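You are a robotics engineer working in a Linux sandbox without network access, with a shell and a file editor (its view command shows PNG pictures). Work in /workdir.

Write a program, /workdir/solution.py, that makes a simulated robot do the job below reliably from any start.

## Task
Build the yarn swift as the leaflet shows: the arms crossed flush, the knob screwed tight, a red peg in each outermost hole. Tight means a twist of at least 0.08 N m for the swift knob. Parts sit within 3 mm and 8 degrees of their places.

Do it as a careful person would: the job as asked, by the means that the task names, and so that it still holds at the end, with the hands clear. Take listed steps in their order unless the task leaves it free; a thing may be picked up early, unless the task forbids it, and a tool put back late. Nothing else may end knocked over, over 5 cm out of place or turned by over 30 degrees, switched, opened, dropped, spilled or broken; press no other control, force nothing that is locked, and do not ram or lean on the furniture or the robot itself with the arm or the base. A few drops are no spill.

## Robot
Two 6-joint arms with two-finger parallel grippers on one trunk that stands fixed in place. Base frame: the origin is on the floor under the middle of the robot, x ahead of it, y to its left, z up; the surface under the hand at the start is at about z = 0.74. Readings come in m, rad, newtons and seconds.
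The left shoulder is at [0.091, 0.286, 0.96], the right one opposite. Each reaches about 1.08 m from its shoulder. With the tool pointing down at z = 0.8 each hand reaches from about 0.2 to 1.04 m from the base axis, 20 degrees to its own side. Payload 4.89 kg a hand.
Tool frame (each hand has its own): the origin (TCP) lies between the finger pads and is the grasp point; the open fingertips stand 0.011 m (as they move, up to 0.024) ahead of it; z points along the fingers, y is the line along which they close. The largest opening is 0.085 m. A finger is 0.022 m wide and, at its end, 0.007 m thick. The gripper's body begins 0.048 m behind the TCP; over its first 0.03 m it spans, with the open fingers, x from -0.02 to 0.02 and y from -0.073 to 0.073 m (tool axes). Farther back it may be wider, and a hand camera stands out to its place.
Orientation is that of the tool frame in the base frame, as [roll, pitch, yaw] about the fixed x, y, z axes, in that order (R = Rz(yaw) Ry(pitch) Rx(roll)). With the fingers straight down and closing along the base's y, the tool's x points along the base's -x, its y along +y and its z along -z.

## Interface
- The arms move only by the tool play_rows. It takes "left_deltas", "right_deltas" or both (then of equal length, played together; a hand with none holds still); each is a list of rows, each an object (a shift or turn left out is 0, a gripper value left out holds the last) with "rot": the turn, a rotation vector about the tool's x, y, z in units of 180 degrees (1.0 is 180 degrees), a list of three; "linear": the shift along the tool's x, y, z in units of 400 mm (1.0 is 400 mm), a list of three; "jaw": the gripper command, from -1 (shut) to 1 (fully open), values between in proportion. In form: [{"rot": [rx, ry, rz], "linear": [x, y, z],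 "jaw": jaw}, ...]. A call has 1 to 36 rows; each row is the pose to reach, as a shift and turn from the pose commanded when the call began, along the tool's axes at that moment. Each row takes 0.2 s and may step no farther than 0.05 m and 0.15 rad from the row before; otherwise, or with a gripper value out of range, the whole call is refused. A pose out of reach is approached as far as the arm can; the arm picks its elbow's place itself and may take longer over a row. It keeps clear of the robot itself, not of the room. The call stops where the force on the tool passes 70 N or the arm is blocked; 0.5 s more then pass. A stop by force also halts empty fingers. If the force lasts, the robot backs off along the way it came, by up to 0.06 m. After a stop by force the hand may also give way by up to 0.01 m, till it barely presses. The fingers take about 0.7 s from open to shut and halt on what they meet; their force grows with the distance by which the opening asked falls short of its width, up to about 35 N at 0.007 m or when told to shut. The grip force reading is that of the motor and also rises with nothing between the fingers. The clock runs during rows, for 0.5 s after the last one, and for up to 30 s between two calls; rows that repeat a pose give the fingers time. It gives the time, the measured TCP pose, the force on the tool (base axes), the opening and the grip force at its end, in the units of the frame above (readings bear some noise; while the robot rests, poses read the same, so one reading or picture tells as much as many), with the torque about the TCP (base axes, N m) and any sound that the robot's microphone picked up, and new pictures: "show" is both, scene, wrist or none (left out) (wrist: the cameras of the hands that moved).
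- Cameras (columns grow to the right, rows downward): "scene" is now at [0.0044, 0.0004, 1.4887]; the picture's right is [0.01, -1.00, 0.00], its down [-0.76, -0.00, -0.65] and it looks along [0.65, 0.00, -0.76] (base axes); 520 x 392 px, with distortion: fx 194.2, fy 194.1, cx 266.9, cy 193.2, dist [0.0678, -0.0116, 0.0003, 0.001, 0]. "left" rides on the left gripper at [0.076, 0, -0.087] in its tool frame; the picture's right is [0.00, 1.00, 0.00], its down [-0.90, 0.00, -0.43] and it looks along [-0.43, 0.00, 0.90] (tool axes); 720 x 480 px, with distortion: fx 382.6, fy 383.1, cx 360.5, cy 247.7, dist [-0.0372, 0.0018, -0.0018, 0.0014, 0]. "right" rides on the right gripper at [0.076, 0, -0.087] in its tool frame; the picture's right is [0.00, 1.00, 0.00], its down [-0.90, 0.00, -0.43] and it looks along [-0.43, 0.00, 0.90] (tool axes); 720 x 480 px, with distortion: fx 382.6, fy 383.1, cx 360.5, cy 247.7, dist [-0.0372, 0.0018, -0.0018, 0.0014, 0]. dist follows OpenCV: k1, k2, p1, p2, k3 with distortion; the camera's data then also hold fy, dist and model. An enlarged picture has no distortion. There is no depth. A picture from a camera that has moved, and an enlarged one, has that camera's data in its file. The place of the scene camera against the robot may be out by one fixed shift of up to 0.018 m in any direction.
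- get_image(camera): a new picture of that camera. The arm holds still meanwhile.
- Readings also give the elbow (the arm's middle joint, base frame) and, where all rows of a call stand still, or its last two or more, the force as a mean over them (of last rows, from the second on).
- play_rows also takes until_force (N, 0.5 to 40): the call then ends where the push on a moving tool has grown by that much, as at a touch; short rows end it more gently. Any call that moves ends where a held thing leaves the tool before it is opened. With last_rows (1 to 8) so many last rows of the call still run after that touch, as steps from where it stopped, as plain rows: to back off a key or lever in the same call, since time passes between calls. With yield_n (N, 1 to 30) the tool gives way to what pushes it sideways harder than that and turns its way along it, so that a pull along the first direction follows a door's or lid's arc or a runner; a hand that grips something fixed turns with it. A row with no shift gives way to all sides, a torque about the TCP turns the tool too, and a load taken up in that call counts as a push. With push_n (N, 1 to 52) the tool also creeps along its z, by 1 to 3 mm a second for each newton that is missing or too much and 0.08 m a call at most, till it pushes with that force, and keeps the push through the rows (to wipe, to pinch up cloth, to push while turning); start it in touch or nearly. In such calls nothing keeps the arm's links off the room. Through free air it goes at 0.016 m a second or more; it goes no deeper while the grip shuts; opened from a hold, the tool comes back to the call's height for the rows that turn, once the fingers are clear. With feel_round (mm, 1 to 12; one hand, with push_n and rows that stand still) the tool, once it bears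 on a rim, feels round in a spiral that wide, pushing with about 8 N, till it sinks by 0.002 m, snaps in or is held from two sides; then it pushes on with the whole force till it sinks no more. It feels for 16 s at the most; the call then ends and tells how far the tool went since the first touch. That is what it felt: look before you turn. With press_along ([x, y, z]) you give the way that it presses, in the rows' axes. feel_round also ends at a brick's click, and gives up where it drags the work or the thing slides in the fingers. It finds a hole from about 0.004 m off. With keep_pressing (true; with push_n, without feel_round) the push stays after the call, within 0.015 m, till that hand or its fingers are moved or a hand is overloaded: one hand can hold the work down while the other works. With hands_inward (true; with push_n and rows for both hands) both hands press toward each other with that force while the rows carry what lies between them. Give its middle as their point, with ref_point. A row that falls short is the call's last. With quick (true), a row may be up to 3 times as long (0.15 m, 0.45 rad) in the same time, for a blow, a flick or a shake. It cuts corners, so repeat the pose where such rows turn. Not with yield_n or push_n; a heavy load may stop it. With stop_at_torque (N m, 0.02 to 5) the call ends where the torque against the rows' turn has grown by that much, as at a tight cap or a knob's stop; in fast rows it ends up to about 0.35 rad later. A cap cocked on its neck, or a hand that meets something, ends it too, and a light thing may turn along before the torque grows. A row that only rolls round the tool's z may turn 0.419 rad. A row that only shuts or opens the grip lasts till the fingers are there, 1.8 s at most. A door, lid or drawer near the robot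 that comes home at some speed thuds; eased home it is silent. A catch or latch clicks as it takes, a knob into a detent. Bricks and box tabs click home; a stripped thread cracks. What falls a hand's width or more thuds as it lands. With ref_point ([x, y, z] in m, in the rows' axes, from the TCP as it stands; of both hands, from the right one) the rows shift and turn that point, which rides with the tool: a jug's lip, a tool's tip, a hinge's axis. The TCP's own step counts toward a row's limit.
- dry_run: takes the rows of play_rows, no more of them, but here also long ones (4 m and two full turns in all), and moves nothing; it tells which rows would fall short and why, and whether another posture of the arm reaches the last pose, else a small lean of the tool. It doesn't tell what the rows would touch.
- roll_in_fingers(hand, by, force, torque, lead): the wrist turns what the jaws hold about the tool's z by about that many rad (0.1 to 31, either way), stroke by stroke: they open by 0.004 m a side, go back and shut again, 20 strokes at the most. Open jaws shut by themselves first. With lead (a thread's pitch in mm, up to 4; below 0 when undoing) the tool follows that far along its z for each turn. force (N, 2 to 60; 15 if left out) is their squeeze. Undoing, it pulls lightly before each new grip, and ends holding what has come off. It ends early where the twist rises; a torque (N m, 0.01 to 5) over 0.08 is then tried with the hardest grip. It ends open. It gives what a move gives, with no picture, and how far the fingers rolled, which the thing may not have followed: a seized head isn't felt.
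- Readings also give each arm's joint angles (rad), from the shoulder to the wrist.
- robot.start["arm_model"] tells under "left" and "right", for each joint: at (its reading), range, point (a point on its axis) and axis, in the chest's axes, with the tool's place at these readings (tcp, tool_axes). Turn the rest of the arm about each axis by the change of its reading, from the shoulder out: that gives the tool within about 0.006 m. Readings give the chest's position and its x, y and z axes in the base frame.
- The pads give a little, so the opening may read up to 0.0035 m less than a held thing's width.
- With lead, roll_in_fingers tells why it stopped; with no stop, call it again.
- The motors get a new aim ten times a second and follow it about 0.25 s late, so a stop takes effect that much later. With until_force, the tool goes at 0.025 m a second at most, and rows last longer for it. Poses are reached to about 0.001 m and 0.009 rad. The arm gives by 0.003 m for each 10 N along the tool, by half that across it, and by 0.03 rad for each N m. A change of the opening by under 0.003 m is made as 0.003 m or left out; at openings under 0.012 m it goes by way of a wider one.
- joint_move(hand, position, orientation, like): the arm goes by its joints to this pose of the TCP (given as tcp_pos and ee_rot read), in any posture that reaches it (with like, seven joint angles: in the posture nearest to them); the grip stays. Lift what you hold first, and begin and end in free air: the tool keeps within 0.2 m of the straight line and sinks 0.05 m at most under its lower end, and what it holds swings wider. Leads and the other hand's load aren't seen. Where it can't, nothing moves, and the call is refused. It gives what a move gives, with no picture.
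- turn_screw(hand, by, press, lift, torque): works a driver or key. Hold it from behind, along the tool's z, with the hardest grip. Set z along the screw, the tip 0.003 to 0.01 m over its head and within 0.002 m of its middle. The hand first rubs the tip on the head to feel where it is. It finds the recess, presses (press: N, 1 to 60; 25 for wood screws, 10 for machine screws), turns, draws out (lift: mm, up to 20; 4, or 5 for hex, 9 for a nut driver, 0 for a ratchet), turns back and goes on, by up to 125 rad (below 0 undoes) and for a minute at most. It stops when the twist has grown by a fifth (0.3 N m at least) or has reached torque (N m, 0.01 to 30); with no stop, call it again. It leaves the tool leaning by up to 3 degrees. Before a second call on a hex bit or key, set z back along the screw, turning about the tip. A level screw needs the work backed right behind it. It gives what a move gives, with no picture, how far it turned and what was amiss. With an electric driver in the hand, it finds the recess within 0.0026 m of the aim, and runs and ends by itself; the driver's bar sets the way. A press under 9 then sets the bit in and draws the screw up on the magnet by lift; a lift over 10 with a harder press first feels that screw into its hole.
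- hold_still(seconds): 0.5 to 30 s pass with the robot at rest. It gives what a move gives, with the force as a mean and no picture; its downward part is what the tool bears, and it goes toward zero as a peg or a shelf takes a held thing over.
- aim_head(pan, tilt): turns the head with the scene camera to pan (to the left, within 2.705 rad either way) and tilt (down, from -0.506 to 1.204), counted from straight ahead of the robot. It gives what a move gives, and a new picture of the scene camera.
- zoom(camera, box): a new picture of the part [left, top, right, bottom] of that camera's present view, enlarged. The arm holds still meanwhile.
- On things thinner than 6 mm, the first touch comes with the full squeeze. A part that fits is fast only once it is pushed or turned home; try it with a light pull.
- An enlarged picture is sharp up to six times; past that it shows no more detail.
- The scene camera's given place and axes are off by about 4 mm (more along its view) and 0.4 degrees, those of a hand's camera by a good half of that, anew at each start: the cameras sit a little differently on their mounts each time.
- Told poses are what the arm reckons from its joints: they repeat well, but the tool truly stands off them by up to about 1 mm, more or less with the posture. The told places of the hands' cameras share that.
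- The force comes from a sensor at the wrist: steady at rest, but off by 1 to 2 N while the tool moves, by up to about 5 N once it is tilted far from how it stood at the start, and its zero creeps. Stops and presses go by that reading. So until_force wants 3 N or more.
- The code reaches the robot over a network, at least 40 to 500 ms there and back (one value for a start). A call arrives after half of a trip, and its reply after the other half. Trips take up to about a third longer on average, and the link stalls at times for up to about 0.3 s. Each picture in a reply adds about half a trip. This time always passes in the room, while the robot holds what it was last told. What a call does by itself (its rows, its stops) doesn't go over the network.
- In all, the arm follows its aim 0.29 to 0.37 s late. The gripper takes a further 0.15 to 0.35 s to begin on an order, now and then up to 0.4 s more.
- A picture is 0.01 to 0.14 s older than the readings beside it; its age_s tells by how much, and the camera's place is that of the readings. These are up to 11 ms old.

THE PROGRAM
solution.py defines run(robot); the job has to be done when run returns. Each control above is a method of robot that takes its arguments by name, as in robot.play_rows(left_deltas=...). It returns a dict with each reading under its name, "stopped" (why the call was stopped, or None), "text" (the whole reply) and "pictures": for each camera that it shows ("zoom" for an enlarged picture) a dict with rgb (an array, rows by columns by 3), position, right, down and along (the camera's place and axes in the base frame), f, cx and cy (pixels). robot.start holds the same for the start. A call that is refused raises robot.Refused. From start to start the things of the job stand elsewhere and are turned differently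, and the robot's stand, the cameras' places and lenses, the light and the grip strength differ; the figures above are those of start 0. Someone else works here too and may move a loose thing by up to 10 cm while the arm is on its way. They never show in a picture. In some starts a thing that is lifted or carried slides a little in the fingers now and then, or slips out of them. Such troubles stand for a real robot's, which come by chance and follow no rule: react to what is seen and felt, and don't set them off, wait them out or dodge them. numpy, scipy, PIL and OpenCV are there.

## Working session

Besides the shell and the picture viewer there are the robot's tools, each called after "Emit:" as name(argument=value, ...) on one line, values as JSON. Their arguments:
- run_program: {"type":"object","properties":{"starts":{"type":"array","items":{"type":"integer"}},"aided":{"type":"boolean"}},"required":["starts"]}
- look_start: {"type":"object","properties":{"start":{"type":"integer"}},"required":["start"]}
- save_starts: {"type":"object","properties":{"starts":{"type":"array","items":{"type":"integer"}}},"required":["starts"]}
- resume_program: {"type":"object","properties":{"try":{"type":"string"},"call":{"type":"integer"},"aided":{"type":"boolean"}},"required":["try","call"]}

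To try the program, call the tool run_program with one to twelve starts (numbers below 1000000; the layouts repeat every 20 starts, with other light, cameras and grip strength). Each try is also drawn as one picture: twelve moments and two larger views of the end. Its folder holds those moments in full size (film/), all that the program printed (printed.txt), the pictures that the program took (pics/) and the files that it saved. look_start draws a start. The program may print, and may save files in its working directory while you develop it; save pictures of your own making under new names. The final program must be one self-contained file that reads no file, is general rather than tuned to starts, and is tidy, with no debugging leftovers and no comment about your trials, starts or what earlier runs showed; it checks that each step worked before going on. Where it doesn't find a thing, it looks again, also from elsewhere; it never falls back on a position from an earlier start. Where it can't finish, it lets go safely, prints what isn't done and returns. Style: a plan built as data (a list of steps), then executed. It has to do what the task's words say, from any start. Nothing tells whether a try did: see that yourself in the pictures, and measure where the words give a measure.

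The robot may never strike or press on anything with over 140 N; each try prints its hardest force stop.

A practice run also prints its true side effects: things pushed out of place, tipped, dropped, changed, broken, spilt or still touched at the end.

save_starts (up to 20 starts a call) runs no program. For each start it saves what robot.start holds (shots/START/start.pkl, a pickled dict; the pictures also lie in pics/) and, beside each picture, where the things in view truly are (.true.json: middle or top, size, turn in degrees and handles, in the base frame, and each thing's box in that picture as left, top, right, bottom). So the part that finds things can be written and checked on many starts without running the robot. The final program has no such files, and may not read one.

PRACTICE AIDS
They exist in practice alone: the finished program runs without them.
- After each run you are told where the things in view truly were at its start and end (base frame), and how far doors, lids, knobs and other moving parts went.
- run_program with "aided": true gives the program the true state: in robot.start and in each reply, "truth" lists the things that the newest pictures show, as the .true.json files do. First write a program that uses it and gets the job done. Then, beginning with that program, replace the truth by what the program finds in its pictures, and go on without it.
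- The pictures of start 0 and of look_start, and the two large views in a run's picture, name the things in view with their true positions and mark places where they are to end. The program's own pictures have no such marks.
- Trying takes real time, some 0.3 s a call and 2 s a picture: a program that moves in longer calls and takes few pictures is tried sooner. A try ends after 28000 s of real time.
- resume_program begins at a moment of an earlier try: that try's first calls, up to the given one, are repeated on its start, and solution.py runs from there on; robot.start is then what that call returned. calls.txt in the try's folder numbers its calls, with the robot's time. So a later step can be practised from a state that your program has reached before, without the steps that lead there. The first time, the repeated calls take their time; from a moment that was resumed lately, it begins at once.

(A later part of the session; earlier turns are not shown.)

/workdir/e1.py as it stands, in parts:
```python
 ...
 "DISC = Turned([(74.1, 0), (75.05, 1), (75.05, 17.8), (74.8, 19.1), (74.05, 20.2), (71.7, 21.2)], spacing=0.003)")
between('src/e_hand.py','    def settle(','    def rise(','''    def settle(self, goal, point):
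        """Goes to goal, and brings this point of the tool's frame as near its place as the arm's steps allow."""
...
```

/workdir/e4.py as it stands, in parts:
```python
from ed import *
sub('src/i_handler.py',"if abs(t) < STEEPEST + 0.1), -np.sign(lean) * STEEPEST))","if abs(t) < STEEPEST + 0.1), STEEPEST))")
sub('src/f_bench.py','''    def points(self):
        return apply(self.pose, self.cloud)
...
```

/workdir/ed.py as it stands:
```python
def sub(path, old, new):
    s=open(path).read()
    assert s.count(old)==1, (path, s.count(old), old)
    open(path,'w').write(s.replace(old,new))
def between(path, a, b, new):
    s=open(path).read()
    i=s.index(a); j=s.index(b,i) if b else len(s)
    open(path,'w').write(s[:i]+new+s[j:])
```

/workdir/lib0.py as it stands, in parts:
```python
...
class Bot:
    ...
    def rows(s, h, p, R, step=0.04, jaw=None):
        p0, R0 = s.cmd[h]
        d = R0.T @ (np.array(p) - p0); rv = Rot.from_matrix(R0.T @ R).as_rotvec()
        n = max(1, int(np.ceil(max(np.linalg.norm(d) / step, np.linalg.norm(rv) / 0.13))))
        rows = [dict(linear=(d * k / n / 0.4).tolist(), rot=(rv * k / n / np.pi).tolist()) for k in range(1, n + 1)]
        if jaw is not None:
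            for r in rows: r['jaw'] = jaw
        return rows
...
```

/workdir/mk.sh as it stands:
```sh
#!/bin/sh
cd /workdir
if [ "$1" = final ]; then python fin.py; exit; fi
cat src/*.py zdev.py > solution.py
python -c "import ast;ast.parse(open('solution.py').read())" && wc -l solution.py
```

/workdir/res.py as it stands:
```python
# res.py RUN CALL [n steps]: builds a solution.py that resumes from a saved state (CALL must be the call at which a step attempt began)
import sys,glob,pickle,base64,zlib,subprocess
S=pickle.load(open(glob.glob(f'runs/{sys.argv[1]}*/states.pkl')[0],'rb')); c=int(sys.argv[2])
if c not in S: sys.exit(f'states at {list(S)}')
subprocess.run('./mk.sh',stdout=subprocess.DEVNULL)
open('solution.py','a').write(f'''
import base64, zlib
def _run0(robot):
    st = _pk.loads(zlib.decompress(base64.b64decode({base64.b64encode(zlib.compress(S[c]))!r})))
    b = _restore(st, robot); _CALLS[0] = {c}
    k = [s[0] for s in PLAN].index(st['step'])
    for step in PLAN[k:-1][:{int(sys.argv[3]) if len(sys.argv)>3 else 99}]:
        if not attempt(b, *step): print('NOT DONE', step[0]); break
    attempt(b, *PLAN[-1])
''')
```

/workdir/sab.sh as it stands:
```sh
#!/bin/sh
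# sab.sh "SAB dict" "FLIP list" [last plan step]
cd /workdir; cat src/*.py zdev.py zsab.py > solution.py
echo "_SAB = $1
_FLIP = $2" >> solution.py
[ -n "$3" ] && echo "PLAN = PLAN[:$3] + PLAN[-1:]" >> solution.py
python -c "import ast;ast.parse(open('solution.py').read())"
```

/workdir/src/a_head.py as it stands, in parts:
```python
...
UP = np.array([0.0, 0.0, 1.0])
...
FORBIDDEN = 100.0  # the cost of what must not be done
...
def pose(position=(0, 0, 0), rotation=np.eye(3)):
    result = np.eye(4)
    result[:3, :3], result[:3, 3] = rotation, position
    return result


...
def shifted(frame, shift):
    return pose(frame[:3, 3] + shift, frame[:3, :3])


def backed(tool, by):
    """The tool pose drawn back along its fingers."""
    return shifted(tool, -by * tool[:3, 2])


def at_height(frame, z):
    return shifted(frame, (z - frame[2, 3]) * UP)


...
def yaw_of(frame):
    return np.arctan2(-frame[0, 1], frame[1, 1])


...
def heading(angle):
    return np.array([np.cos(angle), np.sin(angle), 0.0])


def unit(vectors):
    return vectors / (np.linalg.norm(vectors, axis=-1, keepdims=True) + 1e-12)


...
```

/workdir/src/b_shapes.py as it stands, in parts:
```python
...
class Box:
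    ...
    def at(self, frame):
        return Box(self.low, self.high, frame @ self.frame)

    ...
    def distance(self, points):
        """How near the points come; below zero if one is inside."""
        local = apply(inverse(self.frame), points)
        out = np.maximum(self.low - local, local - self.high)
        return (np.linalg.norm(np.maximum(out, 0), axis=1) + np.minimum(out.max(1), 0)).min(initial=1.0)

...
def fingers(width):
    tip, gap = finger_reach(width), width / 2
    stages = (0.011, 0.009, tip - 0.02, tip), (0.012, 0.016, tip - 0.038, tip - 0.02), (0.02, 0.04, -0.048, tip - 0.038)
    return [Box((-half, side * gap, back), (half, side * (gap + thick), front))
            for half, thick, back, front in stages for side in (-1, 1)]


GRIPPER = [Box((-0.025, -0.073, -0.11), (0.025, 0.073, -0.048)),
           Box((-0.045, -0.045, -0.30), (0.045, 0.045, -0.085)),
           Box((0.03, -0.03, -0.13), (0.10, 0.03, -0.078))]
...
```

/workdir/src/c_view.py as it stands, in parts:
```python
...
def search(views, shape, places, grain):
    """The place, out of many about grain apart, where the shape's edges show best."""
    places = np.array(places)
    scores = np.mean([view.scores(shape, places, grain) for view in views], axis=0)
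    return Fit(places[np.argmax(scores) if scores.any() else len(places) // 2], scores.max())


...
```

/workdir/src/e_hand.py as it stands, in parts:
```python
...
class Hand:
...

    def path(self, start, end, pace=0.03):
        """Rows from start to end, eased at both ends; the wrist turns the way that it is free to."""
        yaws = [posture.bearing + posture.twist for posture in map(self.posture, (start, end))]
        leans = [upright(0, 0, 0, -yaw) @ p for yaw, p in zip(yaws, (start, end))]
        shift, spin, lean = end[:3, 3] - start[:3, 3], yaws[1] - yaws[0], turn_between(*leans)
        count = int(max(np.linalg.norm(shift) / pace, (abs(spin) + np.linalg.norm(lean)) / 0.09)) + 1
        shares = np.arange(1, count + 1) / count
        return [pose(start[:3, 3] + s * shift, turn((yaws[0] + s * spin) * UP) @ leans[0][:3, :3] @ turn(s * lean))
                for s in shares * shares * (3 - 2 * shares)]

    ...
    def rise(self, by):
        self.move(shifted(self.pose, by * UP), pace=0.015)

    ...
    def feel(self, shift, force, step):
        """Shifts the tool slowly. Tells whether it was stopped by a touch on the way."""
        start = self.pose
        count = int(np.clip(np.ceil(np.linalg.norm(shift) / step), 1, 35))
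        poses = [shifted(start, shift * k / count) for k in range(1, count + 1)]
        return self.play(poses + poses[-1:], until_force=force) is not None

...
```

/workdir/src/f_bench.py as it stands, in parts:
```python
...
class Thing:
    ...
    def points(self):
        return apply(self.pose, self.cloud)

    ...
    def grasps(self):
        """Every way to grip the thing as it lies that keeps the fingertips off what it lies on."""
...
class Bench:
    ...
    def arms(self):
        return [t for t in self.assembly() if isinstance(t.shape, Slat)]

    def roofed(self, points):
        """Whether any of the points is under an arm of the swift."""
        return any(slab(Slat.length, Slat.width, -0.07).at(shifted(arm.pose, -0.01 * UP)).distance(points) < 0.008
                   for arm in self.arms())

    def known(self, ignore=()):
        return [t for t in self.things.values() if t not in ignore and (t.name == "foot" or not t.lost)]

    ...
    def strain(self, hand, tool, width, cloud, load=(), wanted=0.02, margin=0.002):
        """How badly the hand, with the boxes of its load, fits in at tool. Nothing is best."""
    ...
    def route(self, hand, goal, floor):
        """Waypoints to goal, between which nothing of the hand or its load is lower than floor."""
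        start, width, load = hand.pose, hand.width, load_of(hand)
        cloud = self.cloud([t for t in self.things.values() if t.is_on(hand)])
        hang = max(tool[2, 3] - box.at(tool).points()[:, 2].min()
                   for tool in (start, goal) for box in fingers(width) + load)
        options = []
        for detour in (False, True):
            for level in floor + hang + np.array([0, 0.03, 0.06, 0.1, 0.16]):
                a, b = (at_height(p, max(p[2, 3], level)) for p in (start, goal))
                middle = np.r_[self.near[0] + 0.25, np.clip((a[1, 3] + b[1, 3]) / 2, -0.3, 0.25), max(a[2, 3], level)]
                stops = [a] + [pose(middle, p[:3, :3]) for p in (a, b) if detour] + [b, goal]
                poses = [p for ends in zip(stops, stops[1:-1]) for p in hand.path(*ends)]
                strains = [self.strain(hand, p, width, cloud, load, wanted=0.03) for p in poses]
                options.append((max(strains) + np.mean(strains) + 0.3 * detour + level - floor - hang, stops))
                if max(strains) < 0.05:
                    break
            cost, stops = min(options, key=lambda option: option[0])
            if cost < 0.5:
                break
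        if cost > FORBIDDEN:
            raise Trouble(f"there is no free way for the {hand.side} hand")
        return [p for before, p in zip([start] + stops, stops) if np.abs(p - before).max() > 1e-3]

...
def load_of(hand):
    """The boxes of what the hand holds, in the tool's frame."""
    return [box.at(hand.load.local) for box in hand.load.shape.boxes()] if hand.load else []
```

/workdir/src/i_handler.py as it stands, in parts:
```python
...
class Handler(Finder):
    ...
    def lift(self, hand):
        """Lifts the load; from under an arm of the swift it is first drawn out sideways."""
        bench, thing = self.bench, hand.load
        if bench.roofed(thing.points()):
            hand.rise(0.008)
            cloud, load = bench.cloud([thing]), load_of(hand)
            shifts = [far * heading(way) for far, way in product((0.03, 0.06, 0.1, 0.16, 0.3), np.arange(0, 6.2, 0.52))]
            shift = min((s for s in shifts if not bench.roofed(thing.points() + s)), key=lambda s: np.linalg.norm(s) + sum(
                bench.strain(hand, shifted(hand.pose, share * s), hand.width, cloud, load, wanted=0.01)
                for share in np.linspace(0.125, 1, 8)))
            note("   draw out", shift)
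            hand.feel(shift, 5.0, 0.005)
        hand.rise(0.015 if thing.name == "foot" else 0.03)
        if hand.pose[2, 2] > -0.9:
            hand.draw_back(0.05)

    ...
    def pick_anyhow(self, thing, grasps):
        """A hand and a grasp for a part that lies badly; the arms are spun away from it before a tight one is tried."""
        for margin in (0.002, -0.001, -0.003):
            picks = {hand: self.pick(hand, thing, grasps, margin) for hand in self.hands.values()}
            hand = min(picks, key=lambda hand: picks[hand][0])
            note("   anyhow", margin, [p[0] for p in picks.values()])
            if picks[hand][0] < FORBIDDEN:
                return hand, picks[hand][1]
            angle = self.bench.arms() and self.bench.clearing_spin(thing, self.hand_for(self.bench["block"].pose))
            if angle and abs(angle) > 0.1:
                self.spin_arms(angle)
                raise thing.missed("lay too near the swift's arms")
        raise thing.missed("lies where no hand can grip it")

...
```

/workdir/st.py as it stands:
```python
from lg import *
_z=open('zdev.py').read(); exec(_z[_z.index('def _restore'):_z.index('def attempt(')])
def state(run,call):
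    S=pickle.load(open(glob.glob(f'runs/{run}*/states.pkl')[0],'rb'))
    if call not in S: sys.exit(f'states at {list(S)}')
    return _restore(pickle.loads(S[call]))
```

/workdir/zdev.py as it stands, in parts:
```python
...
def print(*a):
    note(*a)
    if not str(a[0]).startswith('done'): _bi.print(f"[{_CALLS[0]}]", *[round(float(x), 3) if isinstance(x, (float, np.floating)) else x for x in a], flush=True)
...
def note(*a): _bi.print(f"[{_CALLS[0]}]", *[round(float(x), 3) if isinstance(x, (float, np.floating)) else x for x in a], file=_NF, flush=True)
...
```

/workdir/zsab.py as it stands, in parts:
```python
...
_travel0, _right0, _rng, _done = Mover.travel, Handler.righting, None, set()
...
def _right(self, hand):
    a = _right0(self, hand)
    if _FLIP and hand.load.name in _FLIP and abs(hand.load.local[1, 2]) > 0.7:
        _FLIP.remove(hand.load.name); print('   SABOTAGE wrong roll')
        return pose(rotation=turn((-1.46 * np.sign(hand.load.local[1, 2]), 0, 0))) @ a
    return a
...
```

```bash
cd /workdir; grep -v "in hand" runs/033_start69/notes.txt | cut -c1-150; cat > t32.py <<'EOF'
from st import *
j=state('030_start72',165); b=j.bench; t=b['collar']; print(t.pose, t.lost, b['foot'].pose[:3,3], [np.degrees(yaw_of(a.pose)) for a in b.arms()])
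EOF
python t32.py; grep "located\|anyhow\|SABOT" runs/030_start72/notes.txt | head -8 | cut -c1-140
```

```text
[68]    disc 0.924 0
[70]    sight 0.431 [ 0.585 -0.079] 0.032
[73]    sight 0.3 [ 0.516 -0.04 ] 0.079
[76]    sight 0.611 [ 0.582 -0.082] 0.004
[77]    flat 0.956 [ 0.563 -0.713  0.417] 0.959 [-0.002  0.003 -0.248]
[77]    located washer 0.959 [ 0.581 -0.08   0.757] [ 0.563 -0.713  0.417]
[77]    grasp washer right True 4.381 [-0.463  0.586 -0.665] 0.0
[81]    close look washer 0.993 [-0.847  0.332  0.   ]
[94]    thread 0.92 [-1.327  0.092  0.   ]
[100]    down [-0.04  -0.47   1.302] 5.84 [ 0.3 -0.1  0.6]
[103]    confirm washer 0.857 [0.023 0.176 0.065]
[103] done: put the washer on the spindle
[104] done: take the hands clear
[104] mounts [ 0.923 -0.549  0.776 -1.809  4.927 -2.626] [-1.508 -0.381 -2.002 -0.338  2.9   -1.746]
[104] t 253.9 cpu 5.809
[[ 0.99  0.    0.1   0.61]
 [ 0.    1.   -0.09 -0.05]
 [-0.1   0.09  0.99  0.76]
 [ 0.    0.    0.    1.  ]] True [0.6  0.   0.74] [np.float64(-127.69007336674946), np.float64(-37.69007336674944)]
[44]    SABOTAGE washer 0.48 -0.09 0.09 [ 0.685 -0.116  0.889]
[57]    located washer 0.738 [ 0.68  -0.116  0.74 ] [0. 0. 1.]
[152]    SABOTAGE collar 0.79 0.08 0.04 [ 0.612 -0.044  0.898]
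[165]    located collar 0.923 [ 0.612 -0.045  0.763] [ 0.102 -0.087  0.991]
[165]    anyhow 0.002 [np.float64(103.68293484555784), np.float64(103.71387690473072)]
[165]    anyhow -0.001 [np.float64(102.72971914985716), np.float64(102.76066120903005)]
[165]    anyhow -0.003 [np.float64(102.29060509954748), np.float64(102.32154715872036)]
[175]    located collar 0.923 [ 0.612 -0.045  0.762] [ 0.094 -0.081  0.992]
```

```bash
cd /workdir; cat > t32.py <<'EOF'
from st import *
j=state('030_start72',165); b=j.bench; t=b['collar']; t.lost=False
hand=j.hands['right']; rows=[]
for g in t.grasps():
    w=g.width+0.014; worst=[]
    for T in [backed(g.tool,k) for k in (0,.025,.05,.075)]+[shifted(g.tool,0.025*UP)]:
        boxes=[x.at(T) for x in fingers(w)+GRIPPER]
        worst.append(min((round(x.distance(o.points())*1000,1),k,o.name) for k,x in enumerate(boxes) for o in b.known([t]) if o.name in('foot','lower arm','upper arm','washer')))
    rows.append((min(worst[:4])[0],np.degrees(np.arccos(-g.tool[2,2])).round(),g.tool[2,0].round(2),min(worst[:4]),worst[4]))
for r in sorted(rows,key=lambda r:-r[0])[:8]: print(r)
EOF
python t32.py
```

```text
(np.float64(-5.2), np.float64(51.0), np.float64(0.77), (np.float64(-5.2), 5, 'upper arm'), (np.float64(-8.5), 5, 'upper arm'))
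(np.float64(-5.2), np.float64(51.0), np.float64(-0.77), (np.float64(-5.2), 4, 'upper arm'), (np.float64(-8.5), 4, 'upper arm'))
(np.float64(-10.9), np.float64(49.0), np.float64(0.75), (np.float64(-10.9), 4, 'lower arm'), (np.float64(-8.3), 4, 'lower arm'))
(np.float64(-10.9), np.float64(49.0), np.float64(-0.75), (np.float64(-10.9), 5, 'lower arm'), (np.float64(-8.3), 5, 'lower arm'))
(np.float64(-11.1), np.float64(41.0), np.float64(0.65), (np.float64(-11.1), 5, 'upper arm'), (np.float64(-10.2), 5, 'upper arm'))
(np.float64(-11.1), np.float64(41.0), np.float64(-0.65), (np.float64(-11.1), 4, 'upper arm'), (np.float64(-10.2), 4, 'upper arm'))
(np.float64(-13.0), np.float64(39.0), np.float64(0.62), (np.float64(-13.0), 4, 'lower arm'), (np.float64(-6.0), 4, 'lower arm'))
(np.float64(-13.0), np.float64(39.0), np.float64(-0.62), (np.float64(-13.0), 5, 'lower arm'), (np.float64(-6.0), 5, 'lower arm'))
```

```bash
cd /workdir; python - <<'EOF'
from ed import *
sub('src/i_handler.py','for margin in (0.002, -0.001, -0.003):','for margin in (0.002, -0.002, -0.006, -0.01):')
sub('src/i_handler.py','''        if bench.roofed(thing.points()):
            hand.rise(0.008)
            cloud, load = bench.cloud([thing]), load_of(hand)
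            shifts = [far * heading(way) for far, way in product((0.03, 0.06, 0.1, 0.16, 0.3), np.arange(0, 6.2, 0.52))]
            shift = min((s for s in shifts if not bench.roofed(thing.points() + s)), key=lambda s: np.linalg.norm(s) + sum(
                bench.strain(hand, shifted(hand.pose, share * s), hand.width, cloud, load, wanted=0.01)
                for share in np.linspace(0.125, 1, 8)))
            note("   draw out", shift)
            hand.feel(shift, 5.0, 0.005)
''','''        points = np.vstack([thing.points()] + [box.at(hand.pose).points(0.01) for box in fingers(hand.width)])
        if bench.roofed(points):
            hand.rise(0.006)
            cloud, load = bench.cloud([thing]), load_of(hand)

            def toil(shift):
                on_the_way = [shifted(hand.pose, share * shift) for share in np.linspace(0.125, 1, 8)]
                strains = [bench.strain(hand, tool, hand.width, cloud, load, 0.01, -0.01) for tool in on_the_way]
                return np.linalg.norm(shift) + sum(strains) + 10 * FORBIDDEN * bench.roofed(points + shift)

            ways = product((0.03, 0.06, 0.1, 0.16, 0.3), np.radians(range(0, 360, 15)))
            shift = min((far * heading(way) for far, way in ways), key=toil)
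            note("   draw out", shift)
            hand.feel(shift, 5.0, 0.005)
''')
EOF
python res.py 030_start72 165 1
```

```text
(no output)
```

Emit:
resume_program(try="030_start72", call=165, aided=true)

```text
start 72: the program ran to its end; ended at 392 s after 26 calls; force stops 0; side effects: none; picture: runs/034_start72/film.png
truly, at the start (base frame, m): 
truly, at the end (base frame, m): swift foot middle [0.602, 0.005, 0.797], turned 87.0 degrees; swift arm middle [0.602, 0.006, 0.822], turned -129.0 degrees; swift arm middle [0.602, 0.006, 0.822], turned 143.0 degrees; red swift peg middle [0.789, 0.309, 0.799], turned -86.0 degrees; red swift peg middle [0.793, 0.259, 0.799], turned -86.0 degrees; red swift peg middle [0.797, 0.209, 0.799], turned -86.0 degrees; red swift peg middle [0.8, 0.159, 0.799], turned -86.0 degrees; brass collar middle [0.599, -0.126, 0.746], turned 16.0 degrees; swift knob middle [0.731, 0.025, 0.757], turned -20.0 degrees; washer rest middle [0.77, -0.24, 0.746], turned -126.0 degrees; swift leaflet middle [0.963, -0.043, 0.873], turned -94.0 degrees; peg block middle [0.795, 0.234, 0.752], turned -86.0 degrees
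[175]    located collar 0.938 [ 0.612 -0.045  0.763] [ 0.114 -0.07   0.991]
[188] put on the collar: the left hand fell short of its goal (out of reach)
[188] put on the collar: there is no free way for the left hand
[188] put on the collar: there is no free way for the left hand
[188] put on the collar: there is no free way for the left hand
[188] put on the collar: there is no free way for the left hand
[188] put on the collar: there is no free way for the left hand
[188] put on the collar: there is no free way for the left hand
[188] put on the collar: there is no free way for the left hand
[188] NOT DONE put on the collar
[191] take the hands clear: the left hand fell short of its goal (out of reach)
[191] take the hands clear: there is no free way for the left hand
[191] take the hands clear: there is no free way for the left hand
[191] take the hands clear: there is no free way for the left hand
[191] take the hands clear: there is no free way for the left hand
[191] take the hands clear: there is no free way for the left hand
[191] take the hands clear: there is no free way for the left hand
[191] take the hands clear: there is no free way for the left hand
[191] t 392.4 cpu 14.849
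```

```bash
cd /workdir; grep -v "in hand" runs/034_start72/notes.txt | head -16 | cut -c1-150; tail -12 runs/034_start72/trace.txt | cut -c1-150
```

```text
[168]    disc 0.602 2
[168]    cross 0.927 0.0
[171]    sight 0.996 [ 0.622 -0.042] 0.01
[174]    sight 0.652 [ 0.61 -0.06] 0.022
[175]    flat 0.938 [ 0.114 -0.07   0.991] 0.72 [ 0.831 -0.483 -0.456]
[175]    located collar 0.938 [ 0.612 -0.045  0.763] [ 0.114 -0.07   0.991]
[175]    anyhow 0.002 [np.float64(103.58230732884685), np.float64(103.66770519653186)]
[175]    anyhow -0.002 [np.float64(102.43287460744473), np.float64(102.51107722855366)]
[175]    anyhow -0.006 [np.float64(101.77178075821226), np.float64(101.82536976175243)]
[175]    anyhow -0.01 [np.float64(3.208049355705176), np.float64(3.266329299311171)]
[175]    grasp collar left False 103.668 [-0.077  0.629 -0.773] 0.0
[179]    close look collar 0.733 [-0.716  0.383  0.   ]
[185]    draw out [-0.016 -0.058  0.   ]
[188] put on the collar: the left hand fell short of its goal (out of reach)
[188]    put down collar [ 0.6   -0.2    0.768] [-0.287 -0.497 -0.819] [-0.001  0.001  1.   ]
[188] put on the collar: there is no free way for the left hand
180 363.0 play l [0.619, -0.0909, 0.8349] [-2.988, -0.674, 1.459] F[0.9, 0.2, -1.8] T[0.12, 0.13, 0.08] w0.04 g0.0 [] 
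181 364.1 play l [0.62, -0.09, 0.8352] [-2.99, -0.674, 1.459] F[0.7, 0.6, -2.2] T[0.12, 0.13, 0.08] w0.04 g0.1 [] 
182 365.2 play l [0.6193, -0.0909, 0.8351] [-2.988, -0.674, 1.459] F[0.9, 0.3, -2.1] T[0.15, 0.15, 0.09] w0.04 g0.1 [] 
183 369.3 play l [0.6137, -0.0538, 0.7895] [-2.99, -0.674, 1.459] F[0.4, -3.0, 0.1] T[0.18, 0.12, 0.08] w0.04 g0.0 [('until_force', 5.0)] 
184 371.2 play l [0.6145, -0.0535, 0.79] [-2.995, -0.674, 1.463] F[2.4, -0.8, 1.4] T[0.13, 0.06, 0.07] w0.0264 g36.0 [] 
185 372.3 play l [0.6143, -0.0527, 0.7943] [-2.99, -0.674, 1.459] F[1.2, 0.0, -2.7] T[0.18, 0.19, 0.1] w0.0264 g36.1 [] 
186 377.4 play l [0.5984, -0.111, 0.7949] [-2.99, -0.674, 1.459] F[1.4, 0.7, -2.5] T[0.08, 0.19, 0.14] w0.0264 g35.9 [('until_force', 5.0)] 
187 378.9 play l [0.5988, -0.111, 0.8246] [-2.99, -0.674, 1.459] F[0.8, 0.4, -2.8] T[0.16, 0.15, 0.08] w0.0264 g36.4 [] 
188 380.1 play l [0.6009, -0.1341, 0.8538] [-2.993, -0.668, 1.459] F[1.1, 0.6, -2.8] T[0.12, 0.18, 0.12] w0.0264 g36.1 [] 
189 389.6 play l [0.601, -0.1337, 0.767] [-2.993, -0.668, 1.461] F[1.1, 0.6, -2.5] T[0.1, 0.17, 0.12] w0.0264 g35.8 [('until_force', 3.0)] stopped in 
190 391.3 play l [0.601, -0.1337, 0.7671] [-2.993, -0.668, 1.461] F[1.0, 0.5, -2.3] T[0.13, 0.16, 0.1] w0.0409 g0.0 [] 
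191 392.4 play l [0.6019, -0.1458, 0.7827] [-2.997, -0.665, 1.461] F[0.7, 0.4, -2.2] T[0.13, 0.1, 0.06] w0.0409 g0.1 [] 
```

View /workdir/runs/034_start72/film.png

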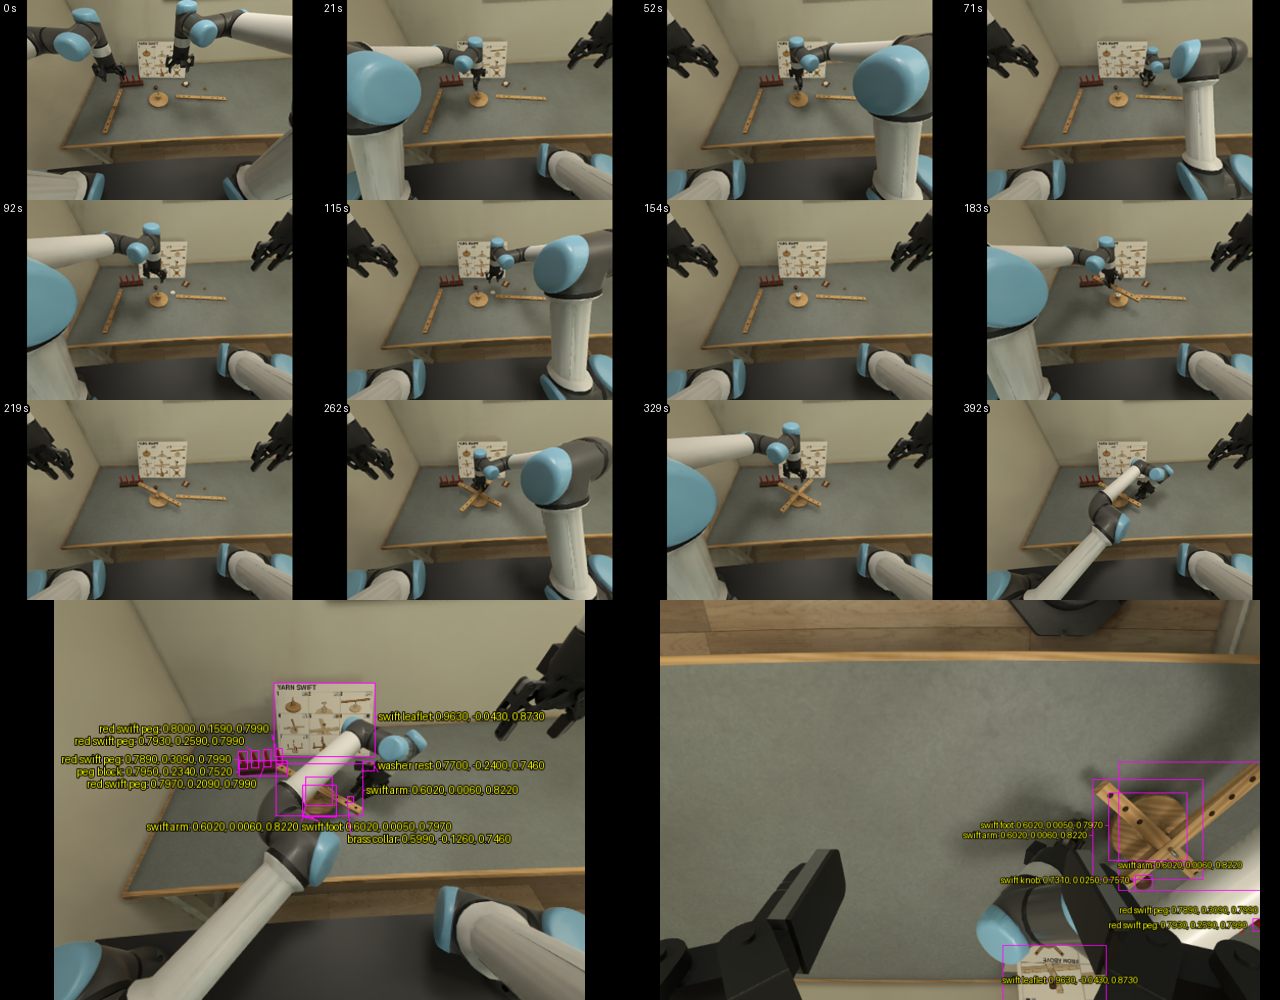

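```bash
cd /workdir; python - <<'EOF'
from ed import *
sub('src/f_bench.py','''                a, b = (at_height(p, max(p[2, 3], level)) for p in (start, goal))
''','''                a, b = (hand.within_reach(at_height(p, max(p[2, 3], level))) for p in (start, goal))
''')
sub('src/e_hand.py','''    def path(self, start, end, pace=0.03):''','''    def within_reach(self, tool):
        """The tool pose, drawn in toward the shoulder if the arm would be all but stretched."""
        posture = self.posture(tool)
        inward = (self.shoulder - posture.joints[0]) * (1, 1, 0)
        return shifted(tool, unit(inward) * np.clip(0.02 - posture.spare, 0, 0.05) * (np.linalg.norm(inward) > 0.5))

    def path(self, start, end, pace=0.03):''')
sub('src/i_handler.py','''            hand = min(picks, key=lambda hand: picks[hand][0])
''','''            hand = min(picks, key=lambda hand: picks[hand][0] - 3 * hand.posture(picks[hand][1].tool).spare)
''')
sub('src/i_handler.py','''        """A hand and a grasp for a part that lies badly; the arms are spun away from it before a tight one is tried."""
        for margin in (0.002, -0.002, -0.006, -0.01):''','''        """A hand and a grasp for a part that lies badly; the arms are spun away before a tight one is tried."""
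        for margin in (0.002, -0.002, -0.006, -0.01) * bool(grasps):''')
EOF
python res.py 030_start72 165 1
```

```text
(no output)
```

Emit:
resume_program(try="030_start72", call=165, aided=true)

```text
start 72: the program ran to its end; ended at 448 s after 56 calls; force stops 0; side effects: none; picture: runs/035_start72/film.png
truly, at the start (base frame, m): 
truly, at the end (base frame, m): swift foot middle [0.602, 0.005, 0.797], turned 87.0 degrees; swift arm middle [0.602, 0.005, 0.822], turned -128.0 degrees; swift arm middle [0.602, 0.005, 0.822], turned 142.0 degrees; red swift peg middle [0.789, 0.309, 0.799], turned -86.0 degrees; red swift peg middle [0.793, 0.259, 0.799], turned -86.0 degrees; red swift peg middle [0.797, 0.209, 0.799], turned -86.0 degrees; red swift peg middle [0.8, 0.159, 0.799], turned -86.0 degrees; brass collar middle [0.602, 0.005, 0.836], turned 61.0 degrees; swift knob middle [0.731, 0.025, 0.757], turned -20.0 degrees
[175]    located collar 0.924 [ 0.612 -0.045  0.764] [ 0.129 -0.066  0.989]
[198]    located collar 0.926 [ 0.595 -0.231  0.74 ] [ 0. -0.  1.]
[221] t 447.6 cpu 12.986
```

```bash
cd /workdir; python - <<'EOF'
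from ed import *
sub('zsab.py','a = _right0(self, hand)','a = _right0(hand)')
EOF
./sab.sh "{n:((0.2,0.95),(0,0.25),(-0.25,0.25)) for n in ['washer','collar','knob','first peg','second peg','third peg','fourth peg'][:5]}" "[]" 11
```

```text
(no output)
```

Emit:
run_program(starts=[85,86,89,92], aided=true)

```text
start 85: the program ran to its end; ended at 99 s after 82 calls; force stops 0; side effects: none; picture: runs/036_start85/film.png
truly, at the start (base frame, m): 
truly, at the end (base frame, m): 
[10] find the parts: not found on the table: collar
[20] find the parts: not found on the table: collar
[30] find the parts: not found on the table: collar
[40] find the parts: not found on the table: collar
[50] find the parts: not found on the table: collar
[60] find the parts: not found on the table: collar
[70] find the parts: not found on the table: collar
[80] find the parts: not found on the table: collar
[82] not done: find the parts; calibrate the left camera; calibrate the right camera; stand the foot where the arms have room; put the washer on the spindle; put on the arm with its notch up; cross it with the arm with its notch down; put on the collar; screw the knob tight; set the first peg; set the second peg
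[82] t 99.3 cpu 49.344

start 86: the program ran to its end; ended at 1078 s after 436 calls; force stops 1, the hardest at 110 N; side effects: sw rack tipped; picture: runs/036_start86/film.png
truly, at the start (base frame, m): 
truly, at the end (base frame, m): swift foot middle [0.557, 0.316, 0.811], turned 114.0 degrees; white glide washer middle [0.557, 0.316, 0.826], turned 147.0 degrees; swift arm middle [0.555, 0.316, 0.836], turned 123.0 degrees; swift arm middle [0.555, 0.316, 0.836], turned 32.0 degrees; red swift peg middle [0.635, 0.425, 0.748], turned -120.0 degrees; red swift peg middle [0.608, 0.374, 0.748], turned -110.0 degrees; red swift peg middle [0.584, 0.332, 0.747], turned -110.0 degrees; red swift peg middle [0.56, 0.291, 0.747], turned -109.0 degrees; brass collar middle [0.556, 0.317, 0.85], turned 165.0 degrees; swift knob middle [0.555, 0.317, 0.875], turned 48.0 degrees
[60]    SABOTAGE washer 0.75 -0.06 0.07 [0.58  0.044 0.893]
[61]    SOUND heard: thud
[63] put the washer on the spindle: the washer slipped out of the fingers
[72]    located washer 0.81 [ 0.577 -0.017  0.74 ] [ 0. -0.  1.]
[139]    SLID upper arm 0.912 [-0.02 -0.56  4.99] [-0.001  0.083  0.003]
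[164]    SABOTAGE collar 0.2 -0.14 -0.22 [0.393 0.035 0.895]
[165]    SOUND heard: thud
[167] put on the collar: the collar slipped out of the fingers
[178]    located collar 0.854 [0.442 0.083 0.74 ] [ 0. -0.  1.]
[207]    located collar 0.842 [ 0.402 -0.033  0.74 ] [-0. -0.  1.]
[245]    SABOTAGE knob 0.21 0.1 -0.03 [ 0.669 -0.057  0.896]
[246]    SOUND heard: thud
[248] screw the knob tight: the knob slipped out of the fingers
[258]    located knob 0.801 [ 0.738 -0.119  0.774] [ 0. -0. -1.]
[279]    located knob 0.637 [ 0.444 -0.152  0.757] [ 0.025 -0.999 -0.028]
[304]    located knob 0.752 [ 0.43  -0.155  0.74 ] [0. 0. 1.]
[355]    STOP play_rows stopped in row 3 (right hand): the held thing left the tool; the commanded pose is now the measured one
[355] screw the knob tight: the right hand fell short of its goal (stopped in row 3 (right hand): the held thing left the tool; the commanded pose is now the measured one)
[370] screw the knob tight: the foot is not where it was
[382] screw the knob tight: the foot is not to be seen
[394] screw the knob tight: the foot is not to be seen
[406] screw the knob tight: the foot is not to be seen
[418] screw the knob tight: the foot is not to be seen
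[430] screw the knob tight: the foot is not to be seen
[432]    STOP play_rows stopped in row 6 (left hand): the force on the tool passed its limit at 110 N (the readings are from after the stop); the commanded pose is now the me
[436] not done: screw the knob tight; set the first peg; set the second peg
[436] t 1077.7 cpu 56.252

start 89: the program ran to its end; ended at 501 s after 259 calls; force stops 0; side effects: none; picture: runs/036_start89/film.png
truly, at the start (base frame, m): 
truly, at the end (base frame, m): swift foot middle [0.537, 0.025, 0.797], turned -19.0 degrees; swift arm middle [0.537, 0.025, 0.822], turned 180.0 degrees; swift arm middle [0.537, 0.025, 0.822], turned 90.0 degrees; red swift peg middle [0.626, 0.299, 0.799], turned -94.0 degrees; red swift peg middle [0.622, 0.249, 0.799], turned -94.0 degrees; red swift peg middle [0.618, 0.199, 0.799], turned -94.0 degrees; red swift peg middle [0.614, 0.149, 0.799], turned -94.0 degrees; brass collar middle [0.393, -0.12, 0.746], turned 147.0 degrees; swift knob middle [0.698, -0.46, 0.757], turned 44.0 degrees
[63]    SABOTAGE washer 0.82 0.25 -0.14 [ 0.548 -0.005  0.905]
[66] put the washer on the spindle: the washer slipped out of the fingers
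[79]    located washer 0.825 [ 0.557 -0.265  0.74 ] [ 0.059 -0.064  0.996]
[100]    located washer 0.684 [ 0.764 -0.279  0.74 ] [-0.  0.  1.]
[136]    SLID lower arm 0.918 [-0.784 -0.832  4.394] [-0.     0.071  0.003]
[162]    SLID upper arm 0.914 [-0.861 -0.381  5.029] [-0.     0.078 -0.   ]
[183]    SABOTAGE collar 0.8 -0.0 0.14 [ 0.552 -0.011  0.897]
[186] put on the collar: the collar slipped out of the fingers
[196]    located collar 0.692 [ 0.628 -0.026  0.74 ] [-0.  0.  1.]
[216] put on the collar: the collar did not slide home
[224] put on the collar: the collar did not slide home
[228] put on the collar: the foot is not where it was
[234] put on the collar: the foot is not where it was
[240] put on the collar: the foot is not where it was
[246] put on the collar: the foot is not where it was
[252] put on the collar: the foot is not where it was
[259] not done: put on the collar; screw the knob tight; set the first peg; set the second peg
[259] t 500.9 cpu 37.955

start 92: the program ran to its end; ended at 839 s after 352 calls; force stops 1, the hardest at 70 N; side effects: none; picture: runs/036_start92/film.png
truly, at the start (base frame, m): 
truly, at the end (base frame, m): swift foot middle [0.436, 0.278, 0.797], turned 114.0 degrees; white glide washer middle [0.436, 0.278, 0.812], turned -163.0 degrees; swift arm middle [0.437, 0.278, 0.822], turned -108.0 degrees; swift arm middle [0.437, 0.278, 0.822], turned 162.0 degrees; red swift peg middle [0.789, 0.309, 0.799], turned -86.0 degrees; red swift peg middle [0.793, 0.259, 0.799], turned -86.0 degrees; red swift peg middle [0.797, 0.209, 0.799], turned -86.0 degrees; red swift peg middle [0.8, 0.159, 0.799], turned -86.0 degrees; brass collar middle [0.437, 0.278, 0.836], turned 45.0 degrees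; swift knob middle [0.436, 0.278, 0.86], turned 148.0 degrees
[45]    SABOTAGE washer 0.58 -0.09 0.18 [ 0.656 -0.079  0.895]
[46]    SOUND heard: thud
[48] put the washer on the spindle: the washer slipped out of the fingers
[58]    located washer 0.636 [ 0.663 -0.081  0.74 ] [0. 0. 1.]
[147]    SABOTAGE collar 0.25 -0.14 0.12 [ 0.682 -0.311  0.891]
[148]    SOUND heard: thud
[150] put on the collar: the collar slipped out of the fingers
[160]    located collar 0.619 [ 0.686 -0.299  0.74 ] [0. 0. 1.]
[200]    SABOTAGE knob 0.39 -0.25 -0.03 [0.696 0.02  0.905]
[201]    SOUND heard: thud
[203] screw the knob tight: the knob slipped out of the fingers
[211]    located knob 0.64 [0.718 0.031 0.751] [0.892 0.358 0.276]
[236]    located knob 0.732 [0.51  0.246 0.74 ] [0. 0. 1.]
[283]    STOP play_rows stopped in row 4 (left hand): the held thing left the tool; the commanded pose is now the measured one
[283] screw the knob tight: the left hand fell short of its goal (stopped in row 4 (left hand): the held thing left the tool; the commanded pose is now the measured one)
[296] screw the knob tight: the foot is not where it was
[306] screw the knob tight: the foot is not to be seen
[316] screw the knob tight: the foot is not to be seen
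[326] screw the knob tight: the foot is not to be seen
[336] screw the knob tight: the foot is not to be seen
[346] screw the knob tight: the foot is not to be seen
[348]    STOP play_rows stopped in row 6 (left hand): the force on the tool passed its limit at 70 N (the readings are from after the stop); the commanded pose is now the mea
[352] not done: screw the knob tight; set the first peg; set the second peg
[352] t 839.0 cpu 43.53
```

```bash
cd /workdir; grep -v "in hand" runs/036_start92/notes.txt | awk -F'[][]' '$2>=250 && $2<=297' | cut -c1-150; awk '$1>=274 && $1<=296' runs/036_start92/trace.txt | cut -c1-190
```

```text
[251]    down [-0.681  0.133  0.164] 2.5 [-0.9 -0.6  0.7]
[252]    roll None 12.008 [ -0.257  -0.278 144.7  ] 0.05
[254]    roll None 12.008 [ -0.457   1.222 142.9  ] 0.05
[256]    roll None 12.008 [ -0.557   1.622 141.7  ] 0.05
[258]    roll the twist at the wrist rose to the torque asked for 1.082 [ -0.757   0.922 141.4  ] 0.05
[261]    confirm knob 0.963 [-0.646  0.277  0.181]
[264]    twist 0.03 0.1
[265]    twist 0.03 0.08
[266]    twist 0.03 0.09
[267]    twist 0.03 0.1
[268]    twist 0.03 0.1
[269]    twist 0.03 0.1
[270]    twist 0.03 0.1
[271]    twist 0.03 0.08
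[272]    twist 0.03 0.07
[273]    twist 0.03 0.12
[274]    twist 0.03 0.13
[275]    twist 0.03 0.14
[276]    twist 0.03 0.15
[277]    twist 0.03 0.14
[278]    twist 0.03 0.14
[279]    twist 0.03 0.15
[280]    twist 0.03 0.14
[281]    twist 0.03 0.28
[283]    STOP play_rows stopped in row 4 (left hand): the held thing left the tool; the commanded pose is now the measured one
[283] screw the knob tight: the left hand fell short of its goal (stopped in row 4 (left hand): the held thing left the tool; the commanded pose is no
[283]    grasp knob left True 0.0 [ 0.  0. -1.] 0.0
[286]    close look knob 0.961 [-0.16  -0.253  0.   ]
[296]    thread 0.48 [ 6.971 -2.476  0.   ]
[296] screw the knob tight: the foot is not where it was
274 721.0 play l [0.6034, 0.0046, 0.8528] [3.142, 0.01, 3.072] F[-1.6, 3.7, 20.3] T[-0.15, 0.17, 0.13] w0.0352 g23.2 [('push_n', 20), ('keep_pressing', True)] 
275 722.6 play l [0.6034, 0.0045, 0.8528] [3.14, 0.007, 3.054] F[-2.5, 3.2, 20.4] T[-0.04, 0.03, 0.14] w0.0352 g23.4 [('push_n', 20), ('keep_pressing', True)] 
276 724.1 play l [0.6034, 0.0045, 0.8527] [-3.14, 0.005, 3.032] F[-2.2, 3.9, 20.0] T[-0.05, 0.02, 0.15] w0.0352 g22.3 [('push_n', 20), ('keep_pressing', True)] 
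277 725.7 play l [0.6035, 0.0044, 0.8527] [-3.142, 0.005, 3.011] F[-2.8, 3.9, 20.6] T[-0.14, -0.01, 0.14] w0.0352 g23.0 [('push_n', 20), ('keep_pressing', True)] 
278 727.2 play l [0.6035, 0.0043, 0.8527] [3.14, 0.007, 2.993] F[-1.8, 3.5, 18.8] T[-0.17, 0.03, 0.14] w0.0352 g23.1 [('push_n', 20), ('keep_pressing', True)] 
279 728.8 play l [0.6036, 0.0043, 0.8527] [3.141, 0.01, 2.971] F[-0.5, 2.5, 18.9] T[0.03, 0.18, 0.15] w0.0352 g23.3 [('push_n', 20), ('keep_pressing', True)] 
280 730.3 play l [0.6036, 0.0042, 0.8527] [3.14, 0.007, 2.957] F[-1.1, 3.3, 18.8] T[-0.1, 0.15, 0.14] w0.0352 g22.8 [('push_n', 20), ('keep_pressing', True)] 
281 731.9 play l [0.6038, 0.004, 0.8523] [3.14, 0.007, 2.936] F[-0.3, 3.2, 18.7] T[-0.13, 0.32, 0.28] w0.0356 g22.7 [('push_n', 20), ('keep_pressing', True)] 
282 735.0 play l [0.6032, 0.0033, 0.851] [3.136, 0.005, 2.923] F[-0.1, -0.5, 13.5] T[0.08, 0.04, -0.01] w0.048 g2.7 [] 
283 736.3 play l [0.6021, 0.0043, 0.8935] [3.137, 0.0, 2.923] F[0.1, 0.3, -1.1] T[-0.04, 0.03, 0.0] w0.0496 g0.0 [] stopped in row 4 (left hand): the held thing left the tool; the comman
284 737.5 play l [0.6024, 0.0046, 0.9154] [3.137, -0.002, 2.923] F[0.0, -0.7, -0.2] T[0.09, 0.0, -0.01] w0.0496 g0.1 [] 
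285 739.2 play l [0.6028, 0.004, 0.95] [3.136, 0.0, 2.621] F[-0.3, -0.5, -0.7] T[0.07, -0.03, -0.01] w0.0496 g0.0 [] 
287 740.6 play l [0.6026, 0.0038, 0.9403] [-3.14, 0.004, 2.615] F[-0.1, -0.4, 0.2] T[0.07, 0.0, 0.0] w0.0496 g0.1 [] 
288 741.8 play l [0.6027, 0.0051, 0.9403] [-3.14, 0.004, 2.615] F[0.4, -0.1, 0.3] T[0.02, 0.05, 0.0] w0.0496 g0.0 [] 
289 742.9 play l [0.6027, 0.0039, 0.9402] [-3.14, 0.004, 2.615] F[1.4, -0.2, 0.3] T[0.03, 0.19, 0.0] w0.0496 g0.0 [] 
290 747.1 play l [0.6027, 0.004, 0.8795] [-3.14, 0.004, 2.615] F[0.8, -0.8, 0.4] T[0.12, 0.13, -0.01] w0.0496 g0.0 [('until_force', 5.0)] 
291 748.8 play l [0.6029, 0.0042, 0.8797] [-3.14, 0.005, 2.615] F[1.3, -0.1, 0.8] T[0.21, 0.05, -0.01] w0.0336 g25.9 [] 
292 750.4 play l [0.6031, 0.0044, 0.9093] [-3.14, 0.004, 2.615] F[0.5, -0.2, -7.2] T[0.02, 0.08, -0.01] w0.0336 g25.8 [] 
293 751.6 play l [0.602, 0.0042, 0.9258] [-3.14, 0.004, 2.615] F[0.6, 0.1, -7.0] T[0.0, 0.1, 0.0] w0.0336 g25.6 [] 
```

```bash
cd /workdir; for r in 029_start65 036_start86 036_start92; do echo $r; grep -B1 push_n runs/$r/trace.txt | python -c "
import sys,re
for l in list(sys.stdin)[:24]:
    m=re.findall(r'\[([^\[\]]*)\]',l)
    if len(m)>3: print('(z%s yaw%s F%s T%s %s)'%(m[0].split(',')[2][2:],m[1].split(',')[2],m[2].split(',')[2],m[3].split(',')[2],re.search(r' g(\S+)',l).group(1)),end=' ')
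print()"; done
```

```text
029_start65
(z.881 yaw -1.946 F 0.5 T 0.04 24.1) (z.8799 yaw -1.962 F 18.2 T 0.15 23.7) (z.8799 yaw -1.985 F 19.8 T 0.14 24.1) (z.8796 yaw -2.002 F 20.3 T 0.15 23.5) (z.8794 yaw -2.021 F 19.6 T 0.14 23.8) (z.879 yaw -2.04 F 19.5 T 0.18 23.9) (z.8786 yaw -2.063 F 20.1 T 0.15 24.1) (z.8783 yaw -2.081 F 20.0 T 0.19 24.1) (z.878 yaw -2.103 F 19.7 T 0.14 23.8) (z.8778 yaw -2.122 F 19.3 T 0.14 23.3) (z.8778 yaw -2.14 F 20.2 T 0.16 23.3) (z.8776 yaw -2.162 F 19.8 T 0.16 24.0) (z.8774 yaw -2.185 F 19.7 T 0.17 23.9) (z.8768 yaw -2.202 F 19.1 T 0.17 23.6) (z.8756 yaw -2.225 F 19.1 T 0.2 23.8) (z.8746 yaw -2.245 F 19.5 T 0.14 23.6) (z.8736 yaw -2.267 F 19.6 T 0.07 23.9) (z.873 yaw -2.281 F 19.7 T 0.11 24.1) (z.8716 yaw -2.309 F 20.1 T 0.09 23.9) (z.8707 yaw -2.325 F 19.3 T 0.07 24.1) (z.8699 yaw -2.342 F 19.5 T 0.04 23.7) (z.8685 yaw -2.368 F 19.5 T 0.01 23.7) (z.868 yaw -2.384 F 19.4 T 0.03 23.8) (z.8671 yaw -2.402 F 19.5 T 0.02 23.7) 
036_start86
(z.8821 yaw -1.92 F 0.1 T 0.02 26.4) (z.8808 yaw -1.943 F 17.4 T -0.06 25.9) (z.8784 yaw -1.96 F 17.8 T -0.05 25.6) (z.8756 yaw -1.977 F 17.5 T -0.01 25.5) (z.8731 yaw -1.997 F 17.6 T 0.02 25.1) (z.8702 yaw -2.019 F 18.0 T 0.04 25.0) (z.8673 yaw -2.035 F 17.3 T 0.06 25.1) (z.8649 yaw -2.063 F 17.6 T 0.08 24.7) (z.862 yaw -2.077 F 17.2 T 0.1 24.6) (z.8578 yaw -2.096 F 17.1 T 0.11 23.9) (z.8551 yaw -2.117 F 18.1 T 0.12 25.7) (z.8528 yaw -2.138 F 18.2 T 0.13 25.1) (z.8528 yaw -2.152 F 19.2 T 0.13 24.2) (z.8527 yaw -2.176 F 19.8 T 0.14 24.3) (z.8527 yaw -2.195 F 19.8 T 0.15 24.1) (z.8527 yaw -2.216 F 19.8 T 0.06 24.3) (z.8527 yaw -2.237 F 20.2 T 0.15 24.3) (z.8527 yaw -2.257 F 21.4 T 0.16 23.9) (z.8526 yaw -2.274 F 19.9 T 0.16 23.8) (z.8526 yaw -2.295 F 19.9 T 0.16 24.0) (z.8526 yaw -2.319 F 21.3 T 0.14 24.6) (z.8524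 yaw -2.333 F 19.7 T 0.15 24.7) (z.8524 yaw -2.351 F 19.3 T 0.33 24.0) 
036_start92
(z.8801 yaw -2.995 F 0.6 T 0.03 25.5) (z.878 yaw -3.009 F 17.0 T 0.1 25.7) (z.875 yaw -3.032 F 15.6 T 0.08 26.2) (z.8709 yaw -3.049 F 16.2 T 0.09 25.7) (z.8682 yaw -3.072 F 17.5 T 0.1 26.1) (z.8656 yaw -3.093 F 17.6 T 0.1 26.2) (z.8623 yaw -3.112 F 16.9 T 0.1 25.9) (z.8594 yaw -3.129 F 16.7 T 0.1 26.6) (z.8561 yaw 3.133 F 16.1 T 0.08 25.4) (z.8529 yaw 3.112 F 18.7 T 0.07 23.0) (z.8528 yaw 3.093 F 20.9 T 0.12 23.4) (z.8528 yaw 3.072 F 20.3 T 0.13 23.2) (z.8528 yaw 3.054 F 20.4 T 0.14 23.4) (z.8527 yaw 3.032 F 20.0 T 0.15 22.3) (z.8527 yaw 3.011 F 20.6 T 0.14 23.0) (z.8527 yaw 2.993 F 18.8 T 0.14 23.1) (z.8527 yaw 2.971 F 18.9 T 0.15 23.3) (z.8527 yaw 2.957 F 18.8 T 0.14 22.8) (z.8523 yaw 2.936 F 18.7 T 0.28 22.7) 
```

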